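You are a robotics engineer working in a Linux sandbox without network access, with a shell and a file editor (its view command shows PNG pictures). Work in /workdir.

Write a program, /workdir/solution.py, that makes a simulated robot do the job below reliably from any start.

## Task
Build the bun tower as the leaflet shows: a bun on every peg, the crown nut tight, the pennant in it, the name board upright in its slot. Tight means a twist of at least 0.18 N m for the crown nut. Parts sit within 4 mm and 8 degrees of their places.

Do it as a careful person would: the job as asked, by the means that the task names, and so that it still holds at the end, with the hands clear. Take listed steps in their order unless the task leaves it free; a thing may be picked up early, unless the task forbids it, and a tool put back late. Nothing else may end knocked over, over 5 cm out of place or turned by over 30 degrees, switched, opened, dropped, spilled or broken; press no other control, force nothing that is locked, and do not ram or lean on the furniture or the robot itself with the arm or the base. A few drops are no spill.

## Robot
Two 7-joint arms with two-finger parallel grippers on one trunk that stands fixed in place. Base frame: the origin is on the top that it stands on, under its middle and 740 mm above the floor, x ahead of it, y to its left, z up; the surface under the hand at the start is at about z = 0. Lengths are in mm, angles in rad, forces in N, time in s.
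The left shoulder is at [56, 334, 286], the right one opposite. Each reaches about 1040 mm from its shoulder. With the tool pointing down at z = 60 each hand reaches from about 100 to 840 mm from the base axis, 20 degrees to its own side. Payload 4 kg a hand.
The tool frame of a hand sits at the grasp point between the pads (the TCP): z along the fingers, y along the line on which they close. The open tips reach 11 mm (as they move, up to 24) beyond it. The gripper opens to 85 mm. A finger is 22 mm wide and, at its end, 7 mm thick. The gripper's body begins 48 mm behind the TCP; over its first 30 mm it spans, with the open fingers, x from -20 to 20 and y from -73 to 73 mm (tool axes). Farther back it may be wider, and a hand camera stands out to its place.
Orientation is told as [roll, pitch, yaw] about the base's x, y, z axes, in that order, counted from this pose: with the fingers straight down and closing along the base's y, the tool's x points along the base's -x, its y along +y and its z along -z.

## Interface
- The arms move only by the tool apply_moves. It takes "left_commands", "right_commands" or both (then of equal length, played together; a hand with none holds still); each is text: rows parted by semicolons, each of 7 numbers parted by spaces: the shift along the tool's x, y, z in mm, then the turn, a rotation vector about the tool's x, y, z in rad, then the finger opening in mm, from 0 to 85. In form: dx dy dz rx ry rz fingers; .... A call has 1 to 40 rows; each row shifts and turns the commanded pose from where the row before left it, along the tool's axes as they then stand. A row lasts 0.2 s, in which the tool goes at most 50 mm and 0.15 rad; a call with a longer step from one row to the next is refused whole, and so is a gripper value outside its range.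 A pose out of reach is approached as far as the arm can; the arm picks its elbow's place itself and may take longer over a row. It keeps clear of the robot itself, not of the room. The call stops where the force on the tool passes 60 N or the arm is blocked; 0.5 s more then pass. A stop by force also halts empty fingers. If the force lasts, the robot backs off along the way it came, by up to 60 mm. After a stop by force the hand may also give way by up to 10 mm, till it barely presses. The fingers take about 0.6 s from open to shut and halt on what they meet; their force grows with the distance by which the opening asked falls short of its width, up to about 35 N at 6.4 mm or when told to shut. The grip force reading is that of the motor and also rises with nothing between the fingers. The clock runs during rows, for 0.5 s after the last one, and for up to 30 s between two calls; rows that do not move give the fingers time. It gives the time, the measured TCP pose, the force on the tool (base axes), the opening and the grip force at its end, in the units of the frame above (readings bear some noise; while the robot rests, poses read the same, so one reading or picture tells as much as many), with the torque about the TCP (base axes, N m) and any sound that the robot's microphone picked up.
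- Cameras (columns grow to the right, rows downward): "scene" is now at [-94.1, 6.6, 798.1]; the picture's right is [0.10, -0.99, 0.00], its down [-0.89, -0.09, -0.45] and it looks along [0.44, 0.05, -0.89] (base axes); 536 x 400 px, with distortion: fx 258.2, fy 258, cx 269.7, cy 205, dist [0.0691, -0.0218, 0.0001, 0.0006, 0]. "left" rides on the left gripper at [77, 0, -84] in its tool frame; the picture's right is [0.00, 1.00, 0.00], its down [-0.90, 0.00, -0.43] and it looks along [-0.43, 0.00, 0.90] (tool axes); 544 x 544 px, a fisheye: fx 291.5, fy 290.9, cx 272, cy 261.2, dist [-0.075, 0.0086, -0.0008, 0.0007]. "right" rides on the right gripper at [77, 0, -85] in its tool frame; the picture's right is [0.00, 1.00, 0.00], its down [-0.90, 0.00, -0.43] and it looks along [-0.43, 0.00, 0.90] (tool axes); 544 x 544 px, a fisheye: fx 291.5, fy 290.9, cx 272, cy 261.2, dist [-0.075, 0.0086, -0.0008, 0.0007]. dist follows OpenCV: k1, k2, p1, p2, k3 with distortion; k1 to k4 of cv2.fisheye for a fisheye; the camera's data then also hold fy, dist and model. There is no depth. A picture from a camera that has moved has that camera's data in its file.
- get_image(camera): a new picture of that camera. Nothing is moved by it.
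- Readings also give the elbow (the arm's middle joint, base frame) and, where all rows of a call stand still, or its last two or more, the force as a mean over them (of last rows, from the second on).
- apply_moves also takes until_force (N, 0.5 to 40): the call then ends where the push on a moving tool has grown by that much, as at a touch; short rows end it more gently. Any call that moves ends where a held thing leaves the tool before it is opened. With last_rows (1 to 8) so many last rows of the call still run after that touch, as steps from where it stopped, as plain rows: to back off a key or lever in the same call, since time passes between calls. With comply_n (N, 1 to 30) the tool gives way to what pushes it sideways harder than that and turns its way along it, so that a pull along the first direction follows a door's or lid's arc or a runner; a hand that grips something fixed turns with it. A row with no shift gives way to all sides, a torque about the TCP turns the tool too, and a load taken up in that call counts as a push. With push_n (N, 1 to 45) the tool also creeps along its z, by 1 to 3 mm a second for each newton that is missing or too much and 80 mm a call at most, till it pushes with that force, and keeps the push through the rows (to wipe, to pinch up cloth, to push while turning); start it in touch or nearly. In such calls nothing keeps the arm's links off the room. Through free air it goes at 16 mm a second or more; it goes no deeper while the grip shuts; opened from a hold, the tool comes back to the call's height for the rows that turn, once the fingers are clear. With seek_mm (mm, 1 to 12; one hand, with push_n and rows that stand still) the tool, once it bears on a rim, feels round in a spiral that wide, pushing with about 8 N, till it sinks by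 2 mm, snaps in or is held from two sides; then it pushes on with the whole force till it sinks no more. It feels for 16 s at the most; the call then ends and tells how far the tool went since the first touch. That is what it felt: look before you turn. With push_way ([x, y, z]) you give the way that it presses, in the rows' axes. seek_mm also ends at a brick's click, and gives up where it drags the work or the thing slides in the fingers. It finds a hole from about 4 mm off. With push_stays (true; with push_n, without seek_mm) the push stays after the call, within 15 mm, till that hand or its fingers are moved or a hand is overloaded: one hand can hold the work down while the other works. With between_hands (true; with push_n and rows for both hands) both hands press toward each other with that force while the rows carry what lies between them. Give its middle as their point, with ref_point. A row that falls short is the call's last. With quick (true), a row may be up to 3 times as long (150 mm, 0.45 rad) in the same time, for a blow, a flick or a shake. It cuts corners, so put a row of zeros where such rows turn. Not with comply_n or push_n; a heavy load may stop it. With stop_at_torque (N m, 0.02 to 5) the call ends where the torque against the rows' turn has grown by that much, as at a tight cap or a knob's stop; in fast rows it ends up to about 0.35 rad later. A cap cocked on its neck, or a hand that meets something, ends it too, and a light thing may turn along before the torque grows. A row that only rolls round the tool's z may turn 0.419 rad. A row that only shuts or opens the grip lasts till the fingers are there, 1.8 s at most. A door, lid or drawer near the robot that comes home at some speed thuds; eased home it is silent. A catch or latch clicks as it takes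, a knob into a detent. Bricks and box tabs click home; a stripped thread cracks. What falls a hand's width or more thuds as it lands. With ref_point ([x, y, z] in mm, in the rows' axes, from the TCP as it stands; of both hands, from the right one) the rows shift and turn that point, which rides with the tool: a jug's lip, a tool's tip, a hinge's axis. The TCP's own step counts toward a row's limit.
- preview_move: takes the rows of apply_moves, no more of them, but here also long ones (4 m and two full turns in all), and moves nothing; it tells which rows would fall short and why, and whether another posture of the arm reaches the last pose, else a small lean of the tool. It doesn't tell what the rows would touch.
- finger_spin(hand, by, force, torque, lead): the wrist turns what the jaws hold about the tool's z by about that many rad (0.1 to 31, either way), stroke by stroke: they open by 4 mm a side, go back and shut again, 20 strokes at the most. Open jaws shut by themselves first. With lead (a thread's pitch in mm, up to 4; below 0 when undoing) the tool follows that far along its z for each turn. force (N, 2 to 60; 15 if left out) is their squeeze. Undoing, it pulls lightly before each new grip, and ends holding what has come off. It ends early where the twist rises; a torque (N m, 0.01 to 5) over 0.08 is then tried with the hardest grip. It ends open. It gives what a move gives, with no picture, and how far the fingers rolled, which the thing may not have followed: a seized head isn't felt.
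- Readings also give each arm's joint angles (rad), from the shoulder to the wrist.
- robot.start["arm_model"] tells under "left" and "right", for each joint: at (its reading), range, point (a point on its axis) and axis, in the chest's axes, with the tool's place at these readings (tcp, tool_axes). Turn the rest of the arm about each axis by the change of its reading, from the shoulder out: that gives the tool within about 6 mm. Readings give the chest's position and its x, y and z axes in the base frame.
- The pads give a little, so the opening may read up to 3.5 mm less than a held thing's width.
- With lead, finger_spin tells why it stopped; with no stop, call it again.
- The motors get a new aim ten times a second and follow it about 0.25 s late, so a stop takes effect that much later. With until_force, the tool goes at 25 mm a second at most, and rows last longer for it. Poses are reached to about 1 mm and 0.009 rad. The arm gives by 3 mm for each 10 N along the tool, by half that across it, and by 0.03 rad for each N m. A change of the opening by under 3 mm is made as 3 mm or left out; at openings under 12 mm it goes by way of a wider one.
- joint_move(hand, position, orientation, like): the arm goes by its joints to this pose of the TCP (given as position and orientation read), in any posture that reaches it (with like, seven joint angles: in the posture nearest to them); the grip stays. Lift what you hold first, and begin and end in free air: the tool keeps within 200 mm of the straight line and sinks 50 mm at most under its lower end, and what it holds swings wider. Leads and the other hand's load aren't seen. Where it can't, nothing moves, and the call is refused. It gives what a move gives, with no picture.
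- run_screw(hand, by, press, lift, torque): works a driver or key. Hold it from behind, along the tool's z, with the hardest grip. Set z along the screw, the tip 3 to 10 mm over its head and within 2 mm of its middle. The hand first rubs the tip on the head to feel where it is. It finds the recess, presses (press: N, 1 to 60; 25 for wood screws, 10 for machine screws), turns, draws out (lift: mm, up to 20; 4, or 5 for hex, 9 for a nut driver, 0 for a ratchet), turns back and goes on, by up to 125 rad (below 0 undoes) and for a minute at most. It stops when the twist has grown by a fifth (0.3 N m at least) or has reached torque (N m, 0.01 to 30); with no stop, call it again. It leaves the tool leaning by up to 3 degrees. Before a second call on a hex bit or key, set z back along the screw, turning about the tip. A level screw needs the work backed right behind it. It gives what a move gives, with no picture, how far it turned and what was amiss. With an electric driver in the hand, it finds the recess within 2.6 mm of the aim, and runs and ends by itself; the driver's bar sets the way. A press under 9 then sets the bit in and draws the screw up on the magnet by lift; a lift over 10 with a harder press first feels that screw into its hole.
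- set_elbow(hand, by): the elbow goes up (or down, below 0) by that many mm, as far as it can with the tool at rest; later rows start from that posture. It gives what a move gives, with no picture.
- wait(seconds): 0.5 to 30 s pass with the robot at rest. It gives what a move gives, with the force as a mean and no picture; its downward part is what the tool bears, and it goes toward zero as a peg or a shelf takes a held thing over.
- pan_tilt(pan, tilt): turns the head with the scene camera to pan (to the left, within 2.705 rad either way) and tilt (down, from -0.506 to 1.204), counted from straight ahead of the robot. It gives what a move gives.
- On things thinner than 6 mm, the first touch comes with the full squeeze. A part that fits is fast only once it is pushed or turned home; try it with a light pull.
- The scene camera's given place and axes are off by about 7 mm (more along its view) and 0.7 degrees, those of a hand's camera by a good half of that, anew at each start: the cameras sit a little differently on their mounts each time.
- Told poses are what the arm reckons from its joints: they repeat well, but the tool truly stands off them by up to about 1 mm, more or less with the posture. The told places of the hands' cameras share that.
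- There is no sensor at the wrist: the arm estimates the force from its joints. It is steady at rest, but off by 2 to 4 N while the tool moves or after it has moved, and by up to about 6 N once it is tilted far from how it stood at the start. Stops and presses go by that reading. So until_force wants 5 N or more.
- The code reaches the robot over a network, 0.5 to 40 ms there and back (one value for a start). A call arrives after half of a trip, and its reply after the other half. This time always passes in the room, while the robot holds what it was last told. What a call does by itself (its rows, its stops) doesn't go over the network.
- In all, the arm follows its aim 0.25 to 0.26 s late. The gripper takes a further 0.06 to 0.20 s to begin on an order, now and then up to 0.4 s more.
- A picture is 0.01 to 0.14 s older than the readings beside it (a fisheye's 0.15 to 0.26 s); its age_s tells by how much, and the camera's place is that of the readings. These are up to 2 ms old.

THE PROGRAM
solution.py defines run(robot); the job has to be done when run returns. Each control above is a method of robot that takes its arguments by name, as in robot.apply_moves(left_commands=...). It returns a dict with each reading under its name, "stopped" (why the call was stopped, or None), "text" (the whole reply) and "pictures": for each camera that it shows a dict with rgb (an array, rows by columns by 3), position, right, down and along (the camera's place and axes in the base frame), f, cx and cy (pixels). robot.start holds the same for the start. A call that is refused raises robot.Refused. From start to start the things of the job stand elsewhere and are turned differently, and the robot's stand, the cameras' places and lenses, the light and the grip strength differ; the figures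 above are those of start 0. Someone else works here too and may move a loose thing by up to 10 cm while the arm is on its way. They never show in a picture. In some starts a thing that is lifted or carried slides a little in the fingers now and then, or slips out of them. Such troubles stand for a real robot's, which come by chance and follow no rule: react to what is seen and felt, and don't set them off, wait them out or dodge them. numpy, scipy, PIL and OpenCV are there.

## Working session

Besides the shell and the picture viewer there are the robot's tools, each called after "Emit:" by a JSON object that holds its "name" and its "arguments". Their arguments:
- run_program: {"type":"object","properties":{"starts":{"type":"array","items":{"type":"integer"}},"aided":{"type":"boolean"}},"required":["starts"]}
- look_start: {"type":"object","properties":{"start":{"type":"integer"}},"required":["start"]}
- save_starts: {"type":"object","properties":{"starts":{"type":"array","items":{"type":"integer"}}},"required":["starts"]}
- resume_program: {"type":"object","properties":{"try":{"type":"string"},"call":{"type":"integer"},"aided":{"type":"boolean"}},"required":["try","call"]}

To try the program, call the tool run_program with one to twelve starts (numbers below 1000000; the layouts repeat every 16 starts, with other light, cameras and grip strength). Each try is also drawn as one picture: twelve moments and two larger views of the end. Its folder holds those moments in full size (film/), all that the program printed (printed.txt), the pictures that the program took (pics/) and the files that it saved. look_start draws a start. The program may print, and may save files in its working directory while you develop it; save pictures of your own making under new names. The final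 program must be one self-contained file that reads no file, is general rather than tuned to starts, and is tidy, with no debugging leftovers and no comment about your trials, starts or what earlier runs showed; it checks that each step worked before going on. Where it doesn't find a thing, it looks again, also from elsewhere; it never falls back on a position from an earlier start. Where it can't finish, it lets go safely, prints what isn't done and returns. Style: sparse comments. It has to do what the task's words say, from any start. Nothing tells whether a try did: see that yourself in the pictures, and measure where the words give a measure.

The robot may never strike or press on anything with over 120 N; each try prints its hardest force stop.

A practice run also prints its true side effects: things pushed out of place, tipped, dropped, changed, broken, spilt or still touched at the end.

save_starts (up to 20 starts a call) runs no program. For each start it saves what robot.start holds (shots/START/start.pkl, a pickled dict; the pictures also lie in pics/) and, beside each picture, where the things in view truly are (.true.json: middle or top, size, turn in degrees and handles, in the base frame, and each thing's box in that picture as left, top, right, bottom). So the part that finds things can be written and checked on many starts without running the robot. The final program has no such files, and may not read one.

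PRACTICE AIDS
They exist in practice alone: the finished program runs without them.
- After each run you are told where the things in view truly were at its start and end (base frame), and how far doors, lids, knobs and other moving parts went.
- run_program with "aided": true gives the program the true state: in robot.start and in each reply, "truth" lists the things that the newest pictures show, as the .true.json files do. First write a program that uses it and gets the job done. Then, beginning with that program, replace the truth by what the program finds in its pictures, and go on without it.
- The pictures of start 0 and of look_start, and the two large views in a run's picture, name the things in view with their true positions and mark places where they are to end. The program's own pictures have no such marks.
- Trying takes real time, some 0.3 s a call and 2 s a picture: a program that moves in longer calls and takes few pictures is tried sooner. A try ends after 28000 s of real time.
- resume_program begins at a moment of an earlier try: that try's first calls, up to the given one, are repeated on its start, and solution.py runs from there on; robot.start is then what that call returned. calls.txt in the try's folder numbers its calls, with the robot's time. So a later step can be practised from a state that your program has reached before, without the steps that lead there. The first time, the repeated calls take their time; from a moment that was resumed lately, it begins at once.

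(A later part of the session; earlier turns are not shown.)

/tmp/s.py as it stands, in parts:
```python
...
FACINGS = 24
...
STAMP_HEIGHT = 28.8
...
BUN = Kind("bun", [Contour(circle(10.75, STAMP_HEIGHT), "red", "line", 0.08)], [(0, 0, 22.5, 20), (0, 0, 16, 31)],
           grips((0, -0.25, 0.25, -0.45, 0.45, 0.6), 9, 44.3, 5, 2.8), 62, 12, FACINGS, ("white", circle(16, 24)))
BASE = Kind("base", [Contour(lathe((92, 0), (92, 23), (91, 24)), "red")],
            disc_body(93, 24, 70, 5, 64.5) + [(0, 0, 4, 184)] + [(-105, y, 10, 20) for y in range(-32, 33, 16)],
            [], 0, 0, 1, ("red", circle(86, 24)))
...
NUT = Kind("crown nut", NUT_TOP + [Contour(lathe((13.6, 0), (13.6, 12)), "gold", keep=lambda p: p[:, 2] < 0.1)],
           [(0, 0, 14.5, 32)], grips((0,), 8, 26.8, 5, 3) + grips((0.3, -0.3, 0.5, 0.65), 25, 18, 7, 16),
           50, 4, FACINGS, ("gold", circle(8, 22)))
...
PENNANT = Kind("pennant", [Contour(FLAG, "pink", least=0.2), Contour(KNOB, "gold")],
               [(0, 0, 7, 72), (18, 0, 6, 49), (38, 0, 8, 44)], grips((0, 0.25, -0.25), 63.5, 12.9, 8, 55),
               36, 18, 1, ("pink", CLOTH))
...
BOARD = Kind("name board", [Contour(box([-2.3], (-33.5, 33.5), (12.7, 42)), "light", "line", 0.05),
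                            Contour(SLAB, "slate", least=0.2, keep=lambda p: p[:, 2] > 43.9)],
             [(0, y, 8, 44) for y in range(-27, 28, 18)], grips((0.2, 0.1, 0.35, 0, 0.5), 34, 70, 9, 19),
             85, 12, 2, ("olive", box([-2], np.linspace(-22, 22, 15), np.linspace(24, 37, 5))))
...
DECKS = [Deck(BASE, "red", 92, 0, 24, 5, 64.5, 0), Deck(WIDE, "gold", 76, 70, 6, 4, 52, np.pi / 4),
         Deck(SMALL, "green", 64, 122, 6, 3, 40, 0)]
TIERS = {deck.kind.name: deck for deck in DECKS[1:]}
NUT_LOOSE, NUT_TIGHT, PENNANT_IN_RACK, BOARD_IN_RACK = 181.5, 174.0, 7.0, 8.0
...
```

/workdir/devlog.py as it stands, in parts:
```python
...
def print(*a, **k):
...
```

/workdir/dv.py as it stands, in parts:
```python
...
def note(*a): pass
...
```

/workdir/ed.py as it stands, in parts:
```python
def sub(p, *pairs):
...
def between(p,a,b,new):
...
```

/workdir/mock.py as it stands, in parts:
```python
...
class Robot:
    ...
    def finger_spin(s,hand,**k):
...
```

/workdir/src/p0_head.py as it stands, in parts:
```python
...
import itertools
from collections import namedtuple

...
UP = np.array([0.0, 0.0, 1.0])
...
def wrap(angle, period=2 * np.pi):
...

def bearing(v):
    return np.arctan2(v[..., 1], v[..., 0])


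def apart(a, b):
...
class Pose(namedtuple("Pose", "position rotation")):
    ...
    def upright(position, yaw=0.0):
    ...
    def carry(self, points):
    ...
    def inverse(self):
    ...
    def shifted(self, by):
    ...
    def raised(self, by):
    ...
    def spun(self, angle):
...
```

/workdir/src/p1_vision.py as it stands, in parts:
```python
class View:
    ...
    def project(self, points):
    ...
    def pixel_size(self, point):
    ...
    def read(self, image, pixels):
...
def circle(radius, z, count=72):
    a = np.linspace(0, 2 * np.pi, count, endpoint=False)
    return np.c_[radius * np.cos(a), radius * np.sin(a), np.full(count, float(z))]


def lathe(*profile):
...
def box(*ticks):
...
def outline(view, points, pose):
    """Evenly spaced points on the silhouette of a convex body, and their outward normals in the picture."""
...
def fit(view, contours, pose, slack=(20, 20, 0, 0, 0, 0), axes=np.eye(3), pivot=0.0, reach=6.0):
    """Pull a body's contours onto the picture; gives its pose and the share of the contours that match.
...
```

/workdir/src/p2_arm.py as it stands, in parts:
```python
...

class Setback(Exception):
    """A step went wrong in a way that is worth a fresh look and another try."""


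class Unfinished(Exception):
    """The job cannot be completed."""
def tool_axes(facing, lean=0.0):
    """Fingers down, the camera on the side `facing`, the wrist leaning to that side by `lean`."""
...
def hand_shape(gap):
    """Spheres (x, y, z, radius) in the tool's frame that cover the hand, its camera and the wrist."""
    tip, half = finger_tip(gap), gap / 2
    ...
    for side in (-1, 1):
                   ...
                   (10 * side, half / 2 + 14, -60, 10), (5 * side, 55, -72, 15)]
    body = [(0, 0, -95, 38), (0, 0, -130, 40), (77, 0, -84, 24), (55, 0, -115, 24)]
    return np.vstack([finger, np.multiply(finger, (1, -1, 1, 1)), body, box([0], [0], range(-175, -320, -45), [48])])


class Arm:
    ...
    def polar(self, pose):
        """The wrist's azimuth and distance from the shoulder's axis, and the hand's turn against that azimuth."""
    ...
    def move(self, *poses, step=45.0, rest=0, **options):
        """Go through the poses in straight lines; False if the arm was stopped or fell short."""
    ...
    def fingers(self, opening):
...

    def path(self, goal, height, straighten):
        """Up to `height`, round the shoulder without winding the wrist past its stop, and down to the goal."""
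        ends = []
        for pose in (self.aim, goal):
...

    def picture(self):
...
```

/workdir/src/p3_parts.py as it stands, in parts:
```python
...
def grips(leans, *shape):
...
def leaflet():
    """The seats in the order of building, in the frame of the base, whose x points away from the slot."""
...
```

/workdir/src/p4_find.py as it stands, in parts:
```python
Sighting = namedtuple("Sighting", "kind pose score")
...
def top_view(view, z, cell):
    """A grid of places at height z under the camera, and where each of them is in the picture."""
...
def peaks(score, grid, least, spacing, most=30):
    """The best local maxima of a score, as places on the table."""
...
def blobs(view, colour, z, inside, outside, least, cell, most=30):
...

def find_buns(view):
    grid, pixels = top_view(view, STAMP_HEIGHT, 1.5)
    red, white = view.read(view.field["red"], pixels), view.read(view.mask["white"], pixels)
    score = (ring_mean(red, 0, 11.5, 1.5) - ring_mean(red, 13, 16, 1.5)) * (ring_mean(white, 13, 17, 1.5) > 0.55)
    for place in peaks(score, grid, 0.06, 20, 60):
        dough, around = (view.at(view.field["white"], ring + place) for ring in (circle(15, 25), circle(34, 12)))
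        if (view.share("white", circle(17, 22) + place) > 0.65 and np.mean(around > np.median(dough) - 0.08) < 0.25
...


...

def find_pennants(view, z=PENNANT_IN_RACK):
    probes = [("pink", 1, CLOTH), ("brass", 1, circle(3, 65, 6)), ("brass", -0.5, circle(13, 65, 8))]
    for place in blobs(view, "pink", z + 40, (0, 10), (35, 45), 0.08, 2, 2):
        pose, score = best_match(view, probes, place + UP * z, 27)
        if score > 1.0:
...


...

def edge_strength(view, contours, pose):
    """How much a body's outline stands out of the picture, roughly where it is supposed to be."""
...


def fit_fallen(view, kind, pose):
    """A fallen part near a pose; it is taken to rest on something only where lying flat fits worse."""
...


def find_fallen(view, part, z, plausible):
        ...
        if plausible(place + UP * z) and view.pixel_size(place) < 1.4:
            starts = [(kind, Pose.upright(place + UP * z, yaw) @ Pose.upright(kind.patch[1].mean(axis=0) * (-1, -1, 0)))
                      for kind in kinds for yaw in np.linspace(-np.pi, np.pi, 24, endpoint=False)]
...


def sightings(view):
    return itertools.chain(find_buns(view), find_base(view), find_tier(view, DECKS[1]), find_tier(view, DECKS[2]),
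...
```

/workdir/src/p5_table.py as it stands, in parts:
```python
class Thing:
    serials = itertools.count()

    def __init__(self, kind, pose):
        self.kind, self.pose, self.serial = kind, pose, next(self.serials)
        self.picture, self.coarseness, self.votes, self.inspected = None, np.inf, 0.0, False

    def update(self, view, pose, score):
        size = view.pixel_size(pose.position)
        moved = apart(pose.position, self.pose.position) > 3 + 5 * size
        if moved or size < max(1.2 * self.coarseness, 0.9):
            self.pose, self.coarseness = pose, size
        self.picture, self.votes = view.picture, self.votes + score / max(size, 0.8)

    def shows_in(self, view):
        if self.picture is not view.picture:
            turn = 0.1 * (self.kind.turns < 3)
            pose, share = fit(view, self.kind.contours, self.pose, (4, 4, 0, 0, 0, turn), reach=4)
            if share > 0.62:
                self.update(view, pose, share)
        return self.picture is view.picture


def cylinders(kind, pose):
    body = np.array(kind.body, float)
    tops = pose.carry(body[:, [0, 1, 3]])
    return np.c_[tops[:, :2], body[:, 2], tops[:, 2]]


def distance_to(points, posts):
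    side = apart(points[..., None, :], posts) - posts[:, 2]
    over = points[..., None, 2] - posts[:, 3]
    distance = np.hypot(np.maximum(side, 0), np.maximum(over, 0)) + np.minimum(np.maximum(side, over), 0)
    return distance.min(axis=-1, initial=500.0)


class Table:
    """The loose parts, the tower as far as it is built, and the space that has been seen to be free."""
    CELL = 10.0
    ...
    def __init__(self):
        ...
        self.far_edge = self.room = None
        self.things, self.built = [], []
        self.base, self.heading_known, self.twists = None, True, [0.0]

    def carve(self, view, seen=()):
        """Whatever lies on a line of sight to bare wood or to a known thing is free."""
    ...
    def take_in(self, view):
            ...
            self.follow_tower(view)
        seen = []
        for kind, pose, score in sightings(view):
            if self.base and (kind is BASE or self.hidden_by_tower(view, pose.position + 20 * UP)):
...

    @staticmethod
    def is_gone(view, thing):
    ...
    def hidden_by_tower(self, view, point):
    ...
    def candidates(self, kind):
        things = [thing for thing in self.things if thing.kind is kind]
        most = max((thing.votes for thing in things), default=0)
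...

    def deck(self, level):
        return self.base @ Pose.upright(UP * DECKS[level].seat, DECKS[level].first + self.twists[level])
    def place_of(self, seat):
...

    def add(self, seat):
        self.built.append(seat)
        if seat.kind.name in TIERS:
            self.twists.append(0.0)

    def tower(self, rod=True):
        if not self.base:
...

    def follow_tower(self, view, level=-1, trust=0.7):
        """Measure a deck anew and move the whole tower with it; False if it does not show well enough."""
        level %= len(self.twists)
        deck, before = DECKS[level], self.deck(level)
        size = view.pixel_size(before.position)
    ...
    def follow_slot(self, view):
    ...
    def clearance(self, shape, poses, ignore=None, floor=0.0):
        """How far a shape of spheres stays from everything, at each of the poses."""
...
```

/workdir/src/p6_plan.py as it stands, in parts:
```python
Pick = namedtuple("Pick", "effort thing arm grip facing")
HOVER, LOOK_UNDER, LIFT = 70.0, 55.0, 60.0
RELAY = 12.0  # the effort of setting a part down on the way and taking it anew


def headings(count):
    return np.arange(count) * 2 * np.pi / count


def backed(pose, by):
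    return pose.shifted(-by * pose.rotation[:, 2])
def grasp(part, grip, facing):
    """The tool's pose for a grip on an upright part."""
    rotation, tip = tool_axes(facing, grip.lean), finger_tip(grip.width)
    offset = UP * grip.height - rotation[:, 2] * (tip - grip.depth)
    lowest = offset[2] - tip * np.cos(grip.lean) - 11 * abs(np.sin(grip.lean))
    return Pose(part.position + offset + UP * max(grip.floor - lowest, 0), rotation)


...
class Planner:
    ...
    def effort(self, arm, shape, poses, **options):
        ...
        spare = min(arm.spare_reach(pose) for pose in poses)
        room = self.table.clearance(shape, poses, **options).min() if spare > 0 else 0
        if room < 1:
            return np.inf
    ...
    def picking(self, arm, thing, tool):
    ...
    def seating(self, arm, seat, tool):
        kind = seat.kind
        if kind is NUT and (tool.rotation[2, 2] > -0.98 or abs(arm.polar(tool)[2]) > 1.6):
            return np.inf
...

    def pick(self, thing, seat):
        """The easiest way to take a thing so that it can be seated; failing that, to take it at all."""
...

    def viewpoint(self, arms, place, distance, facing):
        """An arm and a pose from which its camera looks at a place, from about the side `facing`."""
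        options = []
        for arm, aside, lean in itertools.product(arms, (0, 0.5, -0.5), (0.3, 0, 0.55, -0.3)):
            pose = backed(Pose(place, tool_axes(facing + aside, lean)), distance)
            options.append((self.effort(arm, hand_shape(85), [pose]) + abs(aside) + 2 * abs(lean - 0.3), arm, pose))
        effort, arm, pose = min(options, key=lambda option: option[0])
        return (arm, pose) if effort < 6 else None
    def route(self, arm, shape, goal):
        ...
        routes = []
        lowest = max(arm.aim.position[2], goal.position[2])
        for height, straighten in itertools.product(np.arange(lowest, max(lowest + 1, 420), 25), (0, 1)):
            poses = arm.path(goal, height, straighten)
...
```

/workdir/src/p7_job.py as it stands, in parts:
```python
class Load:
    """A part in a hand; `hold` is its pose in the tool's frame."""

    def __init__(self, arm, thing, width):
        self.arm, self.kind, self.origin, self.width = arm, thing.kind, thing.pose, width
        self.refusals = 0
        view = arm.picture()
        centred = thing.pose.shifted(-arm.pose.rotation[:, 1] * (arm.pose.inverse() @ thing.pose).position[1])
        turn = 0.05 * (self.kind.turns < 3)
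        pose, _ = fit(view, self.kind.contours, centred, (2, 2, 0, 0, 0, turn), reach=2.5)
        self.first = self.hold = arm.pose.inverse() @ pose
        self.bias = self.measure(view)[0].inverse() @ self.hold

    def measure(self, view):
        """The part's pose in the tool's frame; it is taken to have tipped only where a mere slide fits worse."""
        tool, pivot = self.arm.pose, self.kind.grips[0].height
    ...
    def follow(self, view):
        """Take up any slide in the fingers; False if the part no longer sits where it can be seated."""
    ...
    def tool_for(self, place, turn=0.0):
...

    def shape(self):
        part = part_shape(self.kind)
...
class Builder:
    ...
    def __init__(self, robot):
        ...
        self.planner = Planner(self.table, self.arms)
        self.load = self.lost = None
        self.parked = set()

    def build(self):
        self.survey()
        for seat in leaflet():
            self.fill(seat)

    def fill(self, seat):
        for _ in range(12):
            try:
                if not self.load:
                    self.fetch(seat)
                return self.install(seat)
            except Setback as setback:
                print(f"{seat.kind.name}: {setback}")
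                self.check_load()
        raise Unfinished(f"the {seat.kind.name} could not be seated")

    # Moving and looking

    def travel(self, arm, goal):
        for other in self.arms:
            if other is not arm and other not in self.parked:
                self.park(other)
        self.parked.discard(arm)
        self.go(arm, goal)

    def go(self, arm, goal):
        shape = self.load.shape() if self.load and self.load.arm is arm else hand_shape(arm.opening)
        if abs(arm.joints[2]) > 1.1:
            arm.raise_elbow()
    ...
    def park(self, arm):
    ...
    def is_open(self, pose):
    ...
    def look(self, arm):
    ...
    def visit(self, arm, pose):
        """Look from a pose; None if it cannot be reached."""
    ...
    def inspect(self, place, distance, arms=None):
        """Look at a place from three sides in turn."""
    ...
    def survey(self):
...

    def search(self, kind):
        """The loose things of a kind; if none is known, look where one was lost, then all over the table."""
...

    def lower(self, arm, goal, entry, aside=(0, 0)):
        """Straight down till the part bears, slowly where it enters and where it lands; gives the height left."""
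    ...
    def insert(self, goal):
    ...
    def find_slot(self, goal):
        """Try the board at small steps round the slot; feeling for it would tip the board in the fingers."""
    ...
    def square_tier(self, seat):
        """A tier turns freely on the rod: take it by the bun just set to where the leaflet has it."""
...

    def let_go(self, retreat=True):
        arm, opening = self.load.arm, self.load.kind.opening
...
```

View /workdir/v/a.png

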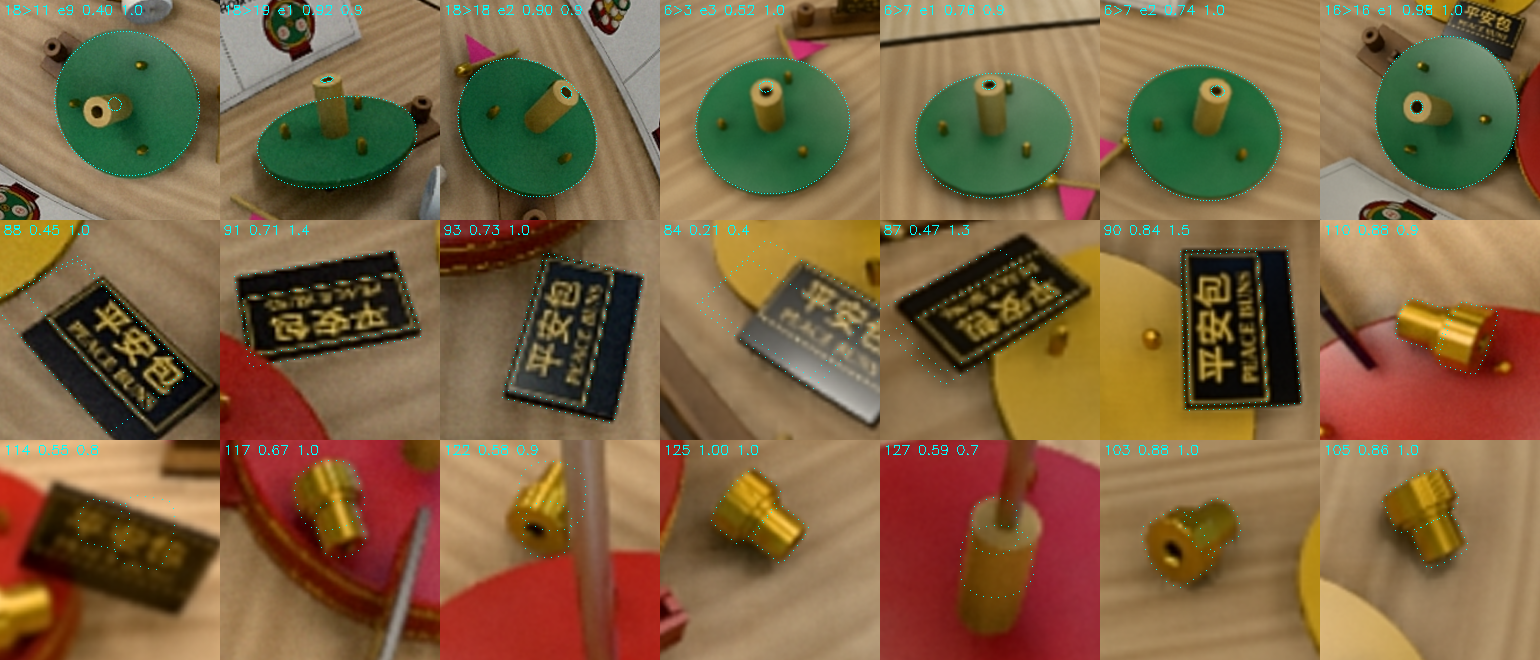

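```bash
cd /workdir && python3 - <<'E'
from ed import *
# ---- finders
between('p4_find.py','def edge_strength','def fit_fallen','''def rough_match(view, kind, pose):
    """How well a kind's outline stands out of the picture, at the best of a few shifts from a pose."""
    ticks = np.linspace(-0.3, 0.3, 7) * min(kind.body[0][2], 42)
    shifts, strengths = box(ticks, ticks, [0]), []
    for contour in (contour for contour in kind.contours if contour.kind == "step"):
        points, normals = outline(view, contour.points, pose)
        if len(points):
            pixels = view.project(pose.carry(points) + shifts[:, None])
            step = normals * 2.5 / view.pixel_size(pose.position)
            inside, outside = (view.read(view.field[contour.field], pixels + side * step) for side in (-1, 1))
            strengths.append(np.clip((inside - outside) / (3 * contour.least), -1, 1).mean(axis=1))
    strength = np.mean(strengths, axis=0)
    return Sighting(kind, pose.shifted(shifts[np.argmax(strength)]), strength.max())


''')
between('p4_find.py','''            starts = [(kind, Pose''','def sightings','''            tries = []
            for kind in kinds:
                centred = Pose.upright(kind.patch[1].mean(axis=0) * (-1, -1, 0))
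                rough = [rough_match(view, kind, Pose.upright(place + UP * z, yaw) @ centred) for yaw in headings(24)]
                tries += [fit_fallen(view, kind, start.pose) for start in sorted(rough, key=lambda s: -s.score)[:3]]
            best = max(tries, key=lambda sighting: sighting.score)
            if best.score > 0.62:
                yield best


''')
sub('p4_find.py','''def find_buns(view):
    grid, pixels = top_view(view, STAMP_HEIGHT, 1.5)''','''def find_buns(view, z=0.0):
    grid, pixels = top_view(view, z + STAMP_HEIGHT, 1.5)''',
'''    for place in peaks(score, grid, 0.06, 20, 60):
''','''    for place in (peak + UP * z for peak in peaks(score, grid, 0.06, 20, 60)):
''','''def find_pennants(view, z=PENNANT_IN_RACK):''','''def find_pennants(view):''',
'''blobs(view, "pink", z + 40,''','''blobs(view, "pink", PENNANT_IN_RACK + 40,''','place + UP * z, 27)','place + UP * PENNANT_IN_RACK, 27)')
between('p6_plan.py','def headings','def backed','')
sub('p0_head.py','def bearing(v):','''def headings(count):
    return np.arange(count) * 2 * np.pi / count


def bearing(v):''')
sub('p1_vision.py','a = np.linspace(0, 2 * np.pi, count, endpoint=False)','a = headings(count)')
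# ---- table
between('p5_table.py','class Thing:','def cylinders','''class Thing:
    serials = itertools.count()

    def __init__(self, kind, pose):
        self.kind, self.pose, self.serial = kind, pose, next(self.serials)
        self.picture, self.coarseness, self.votes, self.best_vote, self.inspected = None, np.inf, 0.0, 0.0, False

    def could_be(self, kind, pose):
        small = (kind.part or kind).turns == FACINGS
        reach = 30 if kind is self.kind or small else 75
        return kind.name == self.kind.name and apart(pose.position, self.pose.position) < reach

    def update(self, view, kind, pose, score):
        """Take a sighting in; False if it has the thing lying another way than a better one had."""
        size = view.pixel_size(pose.position)
        vote = score / max(size, 0.8)
        if kind is not self.kind and vote < self.best_vote:
            return False
        moved = kind is not self.kind or apart(pose.position, self.pose.position) > 3 + 5 * size
        if moved or size < max(1.2 * self.coarseness, 0.9):
            self.kind, self.pose, self.coarseness = kind, pose, size
        self.picture, self.votes, self.best_vote = view.picture, self.votes + vote, max(self.best_vote, vote)
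        return True

    def shows_in(self, view):
        """Whether the thing is in a close picture, if not by the search of the whole picture, then by its outline."""
        kind = self.kind
        if self.picture is not view.picture and kind is not BOARD:
            if kind.part:
                _, pose, share = fit_fallen(view, kind, self.pose)
            else:
                pose, share = fit(view, kind.contours, self.pose, (4, 4, 0, 0, 0, 0.1 * (kind is PENNANT)), reach=4)
            if share > (0.64 if kind is NUT else 0.5):
                self.update(view, kind, pose, share)
        return self.picture is view.picture


''')
between('p5_table.py','''        seen = []
        for kind, pose, score in sightings''','''    @staticmethod''','''        found = [sighting for sighting in sightings(view) if not self.base or not (
            sighting.kind is BASE or self.hidden_by_tower(view, sighting.pose.position + 20 * UP))]
        seen = {}
        for kind, pose, score in itertools.chain(found, self.strays(view) if self.mislaid else ()):
            near = [thing for thing in self.things if thing.could_be(kind, pose)]
            if not near:
                near = [Thing(kind, pose)]
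                self.things += near
            if near[0].update(view, kind, pose, score):
                seen[near[0]] = pose
        self.carve(view, seen.items())
        return seen.items()

    def strays(self, view):
        """Sightings of the mislaid kind of part where it may have fallen: on the table or on the top deck."""
        part, deck = self.mislaid, DECKS[self.level]
        face = deck.seat + deck.face

        def has_room(place):
            if place[2] > 1:
                buns = [self.place_of(seat).position for seat in self.built if seat.kind is BUN and seat.deck == self.level]
                return 20 < apart(place, self.base.position) < deck.radius and all(apart(place, bun) > 32 for bun in buns)
            near = apart(self.VOXELS[:, :, 0], place) < 35
            was_bare = near.any() and self.free[near, 0].mean() > 0.4
            return (was_bare or part.turns < FACINGS) and not self.hidden_by_tower(view, place + 12 * UP)

        def plausible(place):
            stamped = part is BUN and view.share("red", lathe((4, 30), (8, 30), (12, 30)) + place) > 0.06
            return has_room(place) and not stamped

        if part is BUN:
            yield from (sighting for sighting in find_buns(view, face) if has_room(sighting.pose.position))
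        for z in (0, face):
            yield from find_fallen(view, part, z, plausible)

''')
sub('p5_table.py','''        self.things, self.built = [], []
        self.base, self.heading_known, self.twists = None, True, [0.0]
''','''        self.things, self.built, self.mislaid = [], [], None
        self.base, self.heading_known, self.twists = None, True, [0.0] * len(DECKS)

    @property
    def level(self):
        return sum(seat.kind.name in TIERS for seat in self.built)
''','''    def add(self, seat):
        self.built.append(seat)
        if seat.kind.name in TIERS:
            self.twists.append(0.0)

''','','''    def follow_tower(self, view, level=-1, trust=0.7):''','''    def follow_tower(self, view, trust=0.7):''',
'''        level %= len(self.twists)
''','''        level = self.level
''','''"""Measure a deck anew''','''"""Measure the top deck anew''',
'if thing.kind is kind]','if thing.kind.name == kind.name]',
'''    def deck(self, level):''','''    def forget(self, thing):
        self.things = [other for other in self.things if other is not thing]

    def deck(self, level):''',
'''    tops = pose.carry(body[:, [0, 1, 3]])''','''    tops = pose.carry(body[:, [0, 1, 3]])''')
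# ---- arm
sub('p2_arm.py','''    body = [(0, 0, -95, 38), (0, 0, -130, 40), (77, 0, -84, 24), (55, 0, -115, 24)]
    return np.vstack([finger, np.multiply(finger, (1, -1, 1, 1)), body, box([0], [0], range(-175, -320, -45), [48])])
''','''    return np.vstack([finger, np.multiply(finger, (1, -1, 1, 1)), HAND_BODY])


def lowest(shape, pose):
    return min(pose.carry(shape[:, :3])[:, 2] - shape[:, 3])
''','''

class Setback(''','''HAND_BODY = np.vstack([(0, 0, -95, 38), (0, 0, -130, 40), (77, 0, -84, 24), (55, 0, -115, 24),
                       box([0], [0], range(-175, -320, -45), [48])])


class Setback(''')
# ---- planner
sub('p6_plan.py','''RELAY = 12.0  # the effort of setting a part down on the way and taking it anew
''','''RELAY = 12.0  # the effort of setting a part down on the way and taking it anew
MOST_TILT = 0.85  # let go with less tilt than this, a round part drops onto its foot
''','''    """The tool's pose for a grip on an upright part."""''','''    """The tool's pose for a grip on a part."""''',
'''    offset = UP * grip.height - rotation[:, 2] * (tip - grip.depth)
    lowest = offset[2] - tip * np.cos(grip.lean) - 11 * abs(np.sin(grip.lean))
    return Pose(part.position + offset + UP * max(grip.floor - lowest, 0), rotation)
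''','''    offset = part.rotation[:, 2] * grip.height - rotation[:, 2] * (tip - grip.depth)
    corner = offset[2] - tip * np.cos(grip.lean) - 11 * abs(np.sin(grip.lean))
    return Pose(part.position + offset + UP * max(grip.floor - corner, 0), rotation)


def stance(kind, hold):
    """A held part brought as nearly upright as the hand can lean: the table under it, in the tool's frame, and its tilt."""
    lean = np.arctan2(-hold.rotation[0, 2], -hold.rotation[2, 2])
    tool = Pose(np.zeros(3), tool_axes(0, np.clip(lean, -1.45, 1.12)))
    part = tool @ hold
    floor = min(part.position[2] - kind.body[0][2] * np.sin(part.tilt), lowest(HAND_BODY, tool) - 5)
    return tool.inverse() @ Pose.upright((*part.position[:2], floor), part.yaw), part.tilt


def goes_straight_in(kind, pose):
    """Whether a part, taken as it is, sits in the fingers exactly enough to be seated."""
    return not kind.part or kind.part.turns < 3 and pose.tilt < 0.06
''','''        room = self.table.clearance(shape, poses, **options).min() if spare > 0 else 0
''','''        usable = spare > 0 and lowest(shape, poses[0]) > 0
        room = self.table.clearance(shape, poses, **options).min() if usable else 0
''','''        if kind is NUT and (tool.rotation[2, 2] > -0.98 or abs(arm.polar(tool)[2]) > 1.6):''',
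'''        if tool.rotation[2, 2] > (-0.98 if kind is NUT else -0.6) or kind is NUT and abs(arm.polar(tool)[2]) > 1.6:''',
'''        lowest = max(arm.aim.position[2], goal.position[2])
''','''        least = max(arm.aim.position[2], goal.position[2])
''','np.arange(lowest, max(lowest + 1, 420), 25)','np.arange(least, max(least + 1, 420), 25)',
'''        for arm, aside, lean in itertools.product(arms, (0, 0.5, -0.5), (0.3, 0, 0.55, -0.3)):
            pose = backed(Pose(place, tool_axes(facing + aside, lean)), distance)
            options.append((self.effort(arm, hand_shape(85), [pose]) + abs(aside) + 2 * abs(lean - 0.3), arm, pose))
''','''        for arm, aside, lean, back in itertools.product(arms, (0, 0.5, -0.5), (0.3, 0, 0.55, -0.3), (0, 60)):
            pose = backed(Pose(place, tool_axes(facing + aside, lean)), distance + back)
            amiss = abs(aside) + 2 * abs(lean - 0.3) + back / 50
            options.append((self.effort(arm, hand_shape(85), [pose]) + amiss, arm, pose))
''')
between('p6_plan.py','    def pick(self, thing, seat):','    def viewpoint','''    def righting(self, arm, thing, tool, seat):
        """The effort of going on from a grip on a fallen part."""
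        kind, hold = seat.kind, tool.inverse() @ thing.pose @ thing.kind.lie
        if goes_straight_in(thing.kind, thing.pose):
            tools = (self.table.place_of(seat).spun(turn) @ hold.inverse() for turn in headings(kind.turns))
            return min(self.seating(arm, seat, tool) for tool in tools)
        _, tilt = stance(kind, hold)
        return 6 * tilt if kind.turns > 2 and tilt < MOST_TILT else np.inf

    def pick(self, thing, seat):
        """The easiest way to take a thing so that it can be seated or righted; failing that, to take it at all."""
        kind, target = thing.kind, self.table.place_of(seat)
        facings, options = headings(kind.sides), []
        for arm, (rank, grip) in itertools.product(self.arms, enumerate(kind.grips)):
            if 0.3 * rank > min((option.effort for option in options), default=np.inf) - 1.5:
                continue
            tools = [grasp(thing.pose, grip, thing.pose.yaw + facing) for facing in facings]
            picks = np.array([self.picking(arm, thing, tool) for tool in tools])
            if picks.min() < np.inf and not kind.part:
                seats = [self.seating(arm, seat, grasp(target, grip, target.yaw + facing)) for facing in facings]
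                seats = np.tile(np.reshape(seats, (kind.turns, -1)).min(axis=0), kind.turns)
            for k in np.flatnonzero(picks < np.inf):
                onward = self.righting(arm, thing, tools[k], seat) if kind.part else seats[k]
                effort = picks[k] + min(onward, np.inf if kind is PENNANT else RELAY) + 0.3 * rank
                options.append(Pick(effort, thing, arm, grip, thing.pose.yaw + facings[k]))
        return min((option for option in options if option.effort < np.inf), key=lambda o: o.effort, default=None)

    def turn_to_seat(self, load, seat):
        """Which of its equal headings a held part is best seated in; None if it has to be set down first."""
        tools = {turn: load.tool_for(self.table.place_of(seat), turn) for turn in headings(seat.kind.turns)}
        efforts = {turn: self.seating(load.arm, seat, tool) for turn, tool in tools.items()}
        best = min(efforts, key=efforts.get)
        return best if efforts[best] < RELAY and goes_straight_in(load.taken_as, load.origin) else None

    def spare_place(self, arm, kind, hold, seat):
        """A tool pose that sets a held part down on bare table, from where it can be taken on toward its seat."""
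        radius = max(np.hypot(x, y) + radius for x, y, radius, _ in kind.body)
        bare = ndimage.binary_erosion(self.table.free[:, :, 0], iterations=int(radius / self.table.CELL) + 3)
        spots = self.table.VOXELS[::3, ::3, 0][bare[::3, ::3]] * (1, 1, 0)
        ball = np.array([(0, 0, 10, radius + 30)])
        spots = spots[self.table.clearance(ball, [Pose.upright(spot) for spot in spots]) > 0]
        strain = sum(np.maximum(abs(apart(spots, other.shoulder) - 450) - 100, 0) for other in self.arms)
        options = []
        for spot in spots[np.argsort(strain + 0.4 * apart(spots, arm.pose.position))][:300:3]:
            things = [Thing(kind, Pose.upright(spot, turn)) for turn in headings(12)]
            efforts = [self.picking(arm, thing, thing.pose @ hold.inverse()) for thing in things]
            for k in np.argsort(efforts)[:12 if kind.sides == 2 else 1]:
                if efforts[k] < np.inf:
                    onward = self.pick(things[k], seat)
                    options.append((efforts[k] + (onward.effort if onward else 3 * RELAY), things[k].pose @ hold.inverse()))
            if sum(effort < RELAY for effort, _ in options) > 8:
                break
        return min(options, key=lambda option: option[0])[1] if options else None

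''')
# ---- job
between('p7_job.py','class Load:','    def measure(self','''class Load:
    """A part in a hand; `hold` is its pose in the tool's frame."""

    def __init__(self, arm, thing):
        self.arm, self.width, self.refusals = arm, arm.gap, 0
        self.kind, self.taken_as, self.origin = thing.kind.part or thing.kind, thing.kind, thing.pose
        view = arm.picture()
        middle = arm.pose.inverse().carry(thing.pose.carry(UP * thing.kind.grips[0].height))
        centred = thing.pose.shifted(-arm.pose.rotation[:, 1] * middle[1])
        turn = 0.05 * (self.kind.turns < 3)
        pose, _ = fit(view, thing.kind.contours, centred, (2, 2, 0, 0, 0, turn), reach=2.5)
        self.hold = arm.pose.inverse() @ pose @ thing.kind.lie
        self.bias = self.measure(view)[0].inverse() @ self.hold

''')
sub('p7_job.py','''    def shape(self):''','''    def resting(self):
        """The kind as which the part is set down, and its hold as such: upright where it will stand, else as it lay."""
        if self.taken_as.part and self.kind.turns > 2:
            hold, tilt = stance(self.kind, self.hold)
            if tilt < MOST_TILT + 0.1:
                return self.kind, hold
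        return self.taken_as, self.hold @ self.taken_as.lie.inverse()

    def shape(self):''','''        self.load = self.lost = None
''','''        self.load = self.seat = None
''')
between('p7_job.py','    def build(self):','    # Moving and looking','''    def build(self):
        self.survey()
        for self.seat in leaflet():
            self.table.mislaid = None
            self.persist(self.fill, 24, f"the {self.seat.kind.name} could not be seated")
            if self.seat.kind is NUT:
                self.persist(self.tighten, 4, "the crown nut could not be tightened")

    def persist(self, step, tries, failure):
        for _ in range(tries):
            try:
                if step(self.seat):
                    return
            except Setback as setback:
                print(f"{self.seat.kind.name}: {setback}")
        raise Unfinished(failure)

    def fill(self, seat):
        """One more step toward having a part on its seat; True once it is there."""
        if not self.load:
            self.fetch(seat)
        else:
            self.load.arm.move(rest=3)
            if not self.holds():
                return self.recover(seat)
        return self.install(seat)

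''')
between('p7_job.py','    def search(self, kind):','    def lower(self','''    def trace(self, kind, *places):
        """Look at the places in turn till one more part of a kind is known, however it lies."""
        self.table.mislaid = kind
        known = set(self.table.things)
        for place in places:
            for _ in self.inspect(place * (1, 1, 0), 220):
                pass
            if any(thing.kind.name == kind.name and thing.votes > 0.9 for thing in set(self.table.things) - known):
                return

    def search(self, kind):
        """The loose things of a kind; if none is known, look all over the table."""
        stations = itertools.product(reversed(self.arms), self.MORE_STATIONS)
        while not self.table.candidates(kind):
            self.table.mislaid = self.table.base and kind
            arm, station = next(stations, (None, None))
            if not arm:
                raise Unfinished(f"no {kind.name} is to be found")
            pose = arm.station(*station, 290)
            if self.is_open(pose):
                self.visit(arm, pose)
        return self.table.candidates(kind)

    # Taking a part

    def choose(self, seat):
        picks = []
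        for thing in self.search(seat.kind)[:5]:
            pick = self.planner.pick(thing, seat)
            if pick and (pick.effort < 4 or thing.pose.position[2] > 20):
                return pick
            picks += [pick] if pick else []
        return min(picks, key=lambda pick: pick.effort, default=None)

    def fetch(self, seat):
        pick = self.choose(seat)
        thing = pick.thing if pick else self.search(seat.kind)[0]
        if not pick or pick.effort > RELAY and not thing.inspected:
            # What seems to be in the way may only be space that has not been seen yet.
            thing.inspected = True
            for place in (thing.pose.position, self.table.base.position):
                for _ in self.inspect(place, 340):
                    pass
            pick = self.choose(seat)
        if not pick:
            self.table.forget(thing)
            self.trace(seat.kind, thing.pose.position)
            raise Setback("no way to take it was seen")
        self.take(pick, seat)

    def take(self, pick, seat):
        _, thing, arm, grip, facing = pick
        kind = thing.kind
        note("take", kind.name, thing.pose.position, arm.name, grip.lean, round(wrap(facing), 2), round(pick.effort, 1), "FALLEN %d" % np.degrees((thing.pose @ kind.lie).tilt) if kind.part else "")
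        arm.opening = kind.opening
        planned = grasp(thing.pose, grip, facing)
        self.travel(arm, backed(planned, HOVER))
        if not thing.shows_in(self.look(arm)):
            self.table.forget(thing)
            if seat.kind is not BUN and not any(t.votes > 0.7 for t in self.table.candidates(seat.kind)):
                self.trace(seat.kind, thing.pose.position)
            raise Setback("it is not where it was")
        goal = grasp(thing.pose, grip, facing + wrap(thing.pose.yaw - facing, np.pi) * (kind.sides == 2))
        moved = thing.kind is not kind or np.linalg.norm(goal.position - planned.position) > 12
        if moved or self.planner.picking(arm, thing, goal) == np.inf:
            raise Setback("it has to be taken another way")
        reached = arm.move(backed(goal, HOVER - 10), goal, step=5, until_force=9)
        reached = reached or np.linalg.norm(arm.pose.position - goal.position) < 2.5
        if reached:
            arm.fingers(0)
        if not reached or abs(arm.gap - grip.width) > (0.3 * grip.width if kind.part is BUN else 3):
            arm.fingers(kind.opening)
            arm.move(backed(arm.pose, HOVER), rest=2)
            self.planner.failures.append((arm, goal))
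            self.look(arm)
            raise Setback("the fingers did not close on it")
        self.table.forget(thing)
        self.load = Load(arm, thing)
        if not arm.move(arm.aim.raised(5), arm.aim.raised(20), arm.aim.raised(LIFT), step=15) or not self.holds():
            raise Setback("it did not come up")

    def holds(self):
        return self.load.arm.gap > 0.62 * self.load.width

    def recover(self, seat):
        """Find a part that has left the fingers; True if it dropped onto its seat."""
        arm, origin, place = self.load.arm, self.load.origin.position, self.table.place_of(seat)
        here = arm.pose.position
        print(f"{seat.kind.name}: it fell from the fingers")
        self.load = None
        arm.fingers(seat.kind.opening)
        if apart(here, place.position) < 40:
            self.table.built.append(seat)
            if any(sits_at(view, seat.kind, self.table.place_of(seat)) for view in self.inspect(place.position, 190)):
                return True
            self.table.built.pop()
        self.trace(seat.kind, here, (here + origin) / 2, place.position, origin)
        return False

    # Seating a part

    def install(self, seat):
        load, arm, kind = self.load, self.load.arm, seat.kind
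        turn = self.planner.turn_to_seat(load, seat)
        if turn is None or load.refusals > 1:
            return self.set_aside(seat)
        hover = load.tool_for(self.table.place_of(seat), turn).raised(kind.entry + LOOK_UNDER)
        note("install", kind.name, seat.peg, self.table.place_of(seat).position)
        self.travel(arm, hover)
        view = arm.picture()
        if not load.follow(view):
            load.refusals = 2
            raise Setback("it has shifted in the fingers")
        if not (self.table.follow_slot(view) if kind is BOARD else self.table.follow_tower(view, 0.35)):
            note("T?")
        goal = load.tool_for(self.table.place_of(seat), turn)
        note("tower", True, self.table.base.position, np.degrees([self.table.base.yaw, *self.table.twists[1:]]), goal.position - hover.position)
        if apart(goal.position, hover.position) > 12:
            raise Setback("its seat is not where it was")
        if not (self.find_slot(goal) if kind is BOARD else self.insert(goal)):
            load.refusals += 1
            arm.move(arm.aim.raised(hover.position[2] - arm.aim.position[2]), step=15)
            raise Setback("it did not go in")
        if kind is BUN and seat.deck:
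            self.square_tier(seat)
        self.let_go()
        return self.confirm(arm, seat)

''')
between('p7_job.py','    def let_go(self',None,'''    def let_go(self):
        arm, opening = self.load.arm, self.load.kind.opening
        self.load = None
        arm.fingers(opening)
        self.withdraw(arm)

    @staticmethod
    def withdraw(arm):
        arm.move(backed(arm.aim, 10), backed(arm.aim, HOVER), step=20, rest=2)

    def put_down(self, seat):
        """Set the held part on the table, or the pennant back into its rack; gives the place."""
        arm, (kind, hold) = self.load.arm, self.load.resting()
        goal = self.load.tool_for(self.load.origin) if kind is PENNANT else self.planner.spare_place(arm, kind, hold, seat)
        if goal is None:
            goal = self.load.tool_for(self.load.origin @ self.load.taken_as.lie)
        note("down", (goal @ hold).position, "lying" if kind.part else "")
        self.travel(arm, goal.raised(35))
        self.lower(arm, goal, 0)
        self.let_go()
        return (goal @ hold).position

    def set_aside(self, seat):
        arm, known = self.load.arm, set(self.table.things)
        tumbled = self.load.taken_as.part
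        place = self.put_down(seat)
        if not tumbled:
            self.look(arm)
        if not any(thing.kind is seat.kind for thing in set(self.table.things) - known):
            self.trace(seat.kind, place)
        return False

    def confirm(self, arm, seat):
        colour, patch = seat.kind.patch
        self.table.built.append(seat)
        place = self.table.place_of(seat).position
        for view in itertools.chain([self.look(arm)], self.inspect(place, 190)):
            note("confirm", round(float(view.share(colour, self.table.place_of(seat).carry(patch))), 2), sits_at(view, seat.kind, self.table.place_of(seat)))
            if view.share(colour, self.table.place_of(seat).carry(patch)) > 0.3:
                return True
        self.table.built.pop()
        self.trace(seat.kind, place)
        raise Setback("it is not on its seat")

    def tighten(self, seat):
        """Spin the nut down its thread; True once it bears the twist asked for at the height where it belongs."""
        place = self.table.place_of(seat)
        tools = [grasp(place, NUT.grips[0], facing) for facing in headings(FACINGS)]
        arm, tool = min(itertools.product(self.arms, tools),
                        key=lambda way: self.planner.seating(way[0], seat, way[1]) + (way[0] in self.parked))
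        arm.opening = NUT.opening
        self.travel(arm, tool.raised(HOVER))
        self.look(arm)
        tool = tool.shifted(self.table.place_of(seat).position - place.position)
        tight = tool.position[2] + NUT_TIGHT - NUT_LOOSE
        height = tool.position[2] - self.screwed
        twisted = False
        if arm.move(tool.raised(HOVER - 10), tool.raised(-self.screwed), step=5, until_force=9):
            while not twisted and height > tight - 4:
                arm.move(tool.raised(height - tool.position[2]), step=3, rest=1)
                twisted = arm.spin(12.6)
                note("spin", arm.pose.position, arm.reply["stopped"], arm.reply.get("fingers rolled"))
                if height - arm.pose.position[2] < 0.5 and not twisted:
                    break
                height = arm.pose.position[2]
            if twisted and height > tight + 3.5:
                arm.spin(-6.3)
                twisted = False
            self.screwed = min(tool.position[2] - arm.pose.position[2], NUT_LOOSE - NUT_TIGHT)
        arm.fingers(NUT.opening)
        self.withdraw(arm)
        if not twisted:
            self.planner.failures.append((arm, tool))
        return twisted

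    def finish(self):
        if self.load:
            with contextlib.suppress(Setback):
                self.put_down(self.seat)
        for arm in self.arms:
            with contextlib.suppress(Setback):
                self.park(arm)


def run(robot):
    builder = Builder(robot)
    try:
        builder.build()
        print("The bun tower is built.")
    except (Unfinished, robot.Refused) as reason:
        missing = Counter(seat.kind.name for seat in list(leaflet())[len(builder.table.built):])
        print(f"Not done: {reason}. Not on the tower: " + ", ".join(f"{n} x {name}" for name, n in missing.items()))
    builder.finish()
''')
sub('p0_head.py','from collections import namedtuple','from collections import Counter, namedtuple')
sub('p7_job.py','''        self.parked = set()
''','''        self.parked, self.screwed = set(), 0.0
''')
sub('p2_arm.py','''    def path(self, goal''','''    def spin(self, angle):
        """Turn the nut along its thread; True if the twist that makes it tight was reached."""
        self.read(self.robot.finger_spin(hand=self.name, by=angle, force=30, torque=0.3, lead=1.25 * np.sign(angle)))
        self.aim, self.opening = self.pose, self.gap
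        return "twist" in (self.reply["stopped"] or "")

    def path(self, goal''')
E
grep -h "^spin" keep/020*/log.txt | cut -c1-120 | head -16
```

```text
spin [ 323.5 -117.9  204.5] None 12.601
spin [ 323.1 -117.1  202.5] None 12.601
spin [ 323.6 -118.1  200. ] None 12.601
spin [ 323.7 -117.4  199.9] the twist at the wrist rose to the torque asked for 0.785
spin [379.2 -49.1 205.2] None 12.601
spin [379.7 -49.5 202.8] None 12.601
spin [379.3 -49.4 201.3] None 12.601
spin [379.1 -49.1 200.9] the twist at the wrist rose to the torque asked for 0.367
spin [ 304.1 -103.1  204.9] None 12.601
spin [ 304.4 -103.4  201.5] None 12.601
spin [ 303.7 -103.5  198.9] None 12.601
spin [ 303.8 -103.3  199.6] the twist at the wrist rose to the torque asked for 0.192
spin [322.  -63.  205.8] None 12.601
spin [322.1 -62.6 204.5] None 12.601
spin [322.  -62.2 201.6] the twist at the wrist rose to the torque asked for 12.2
```

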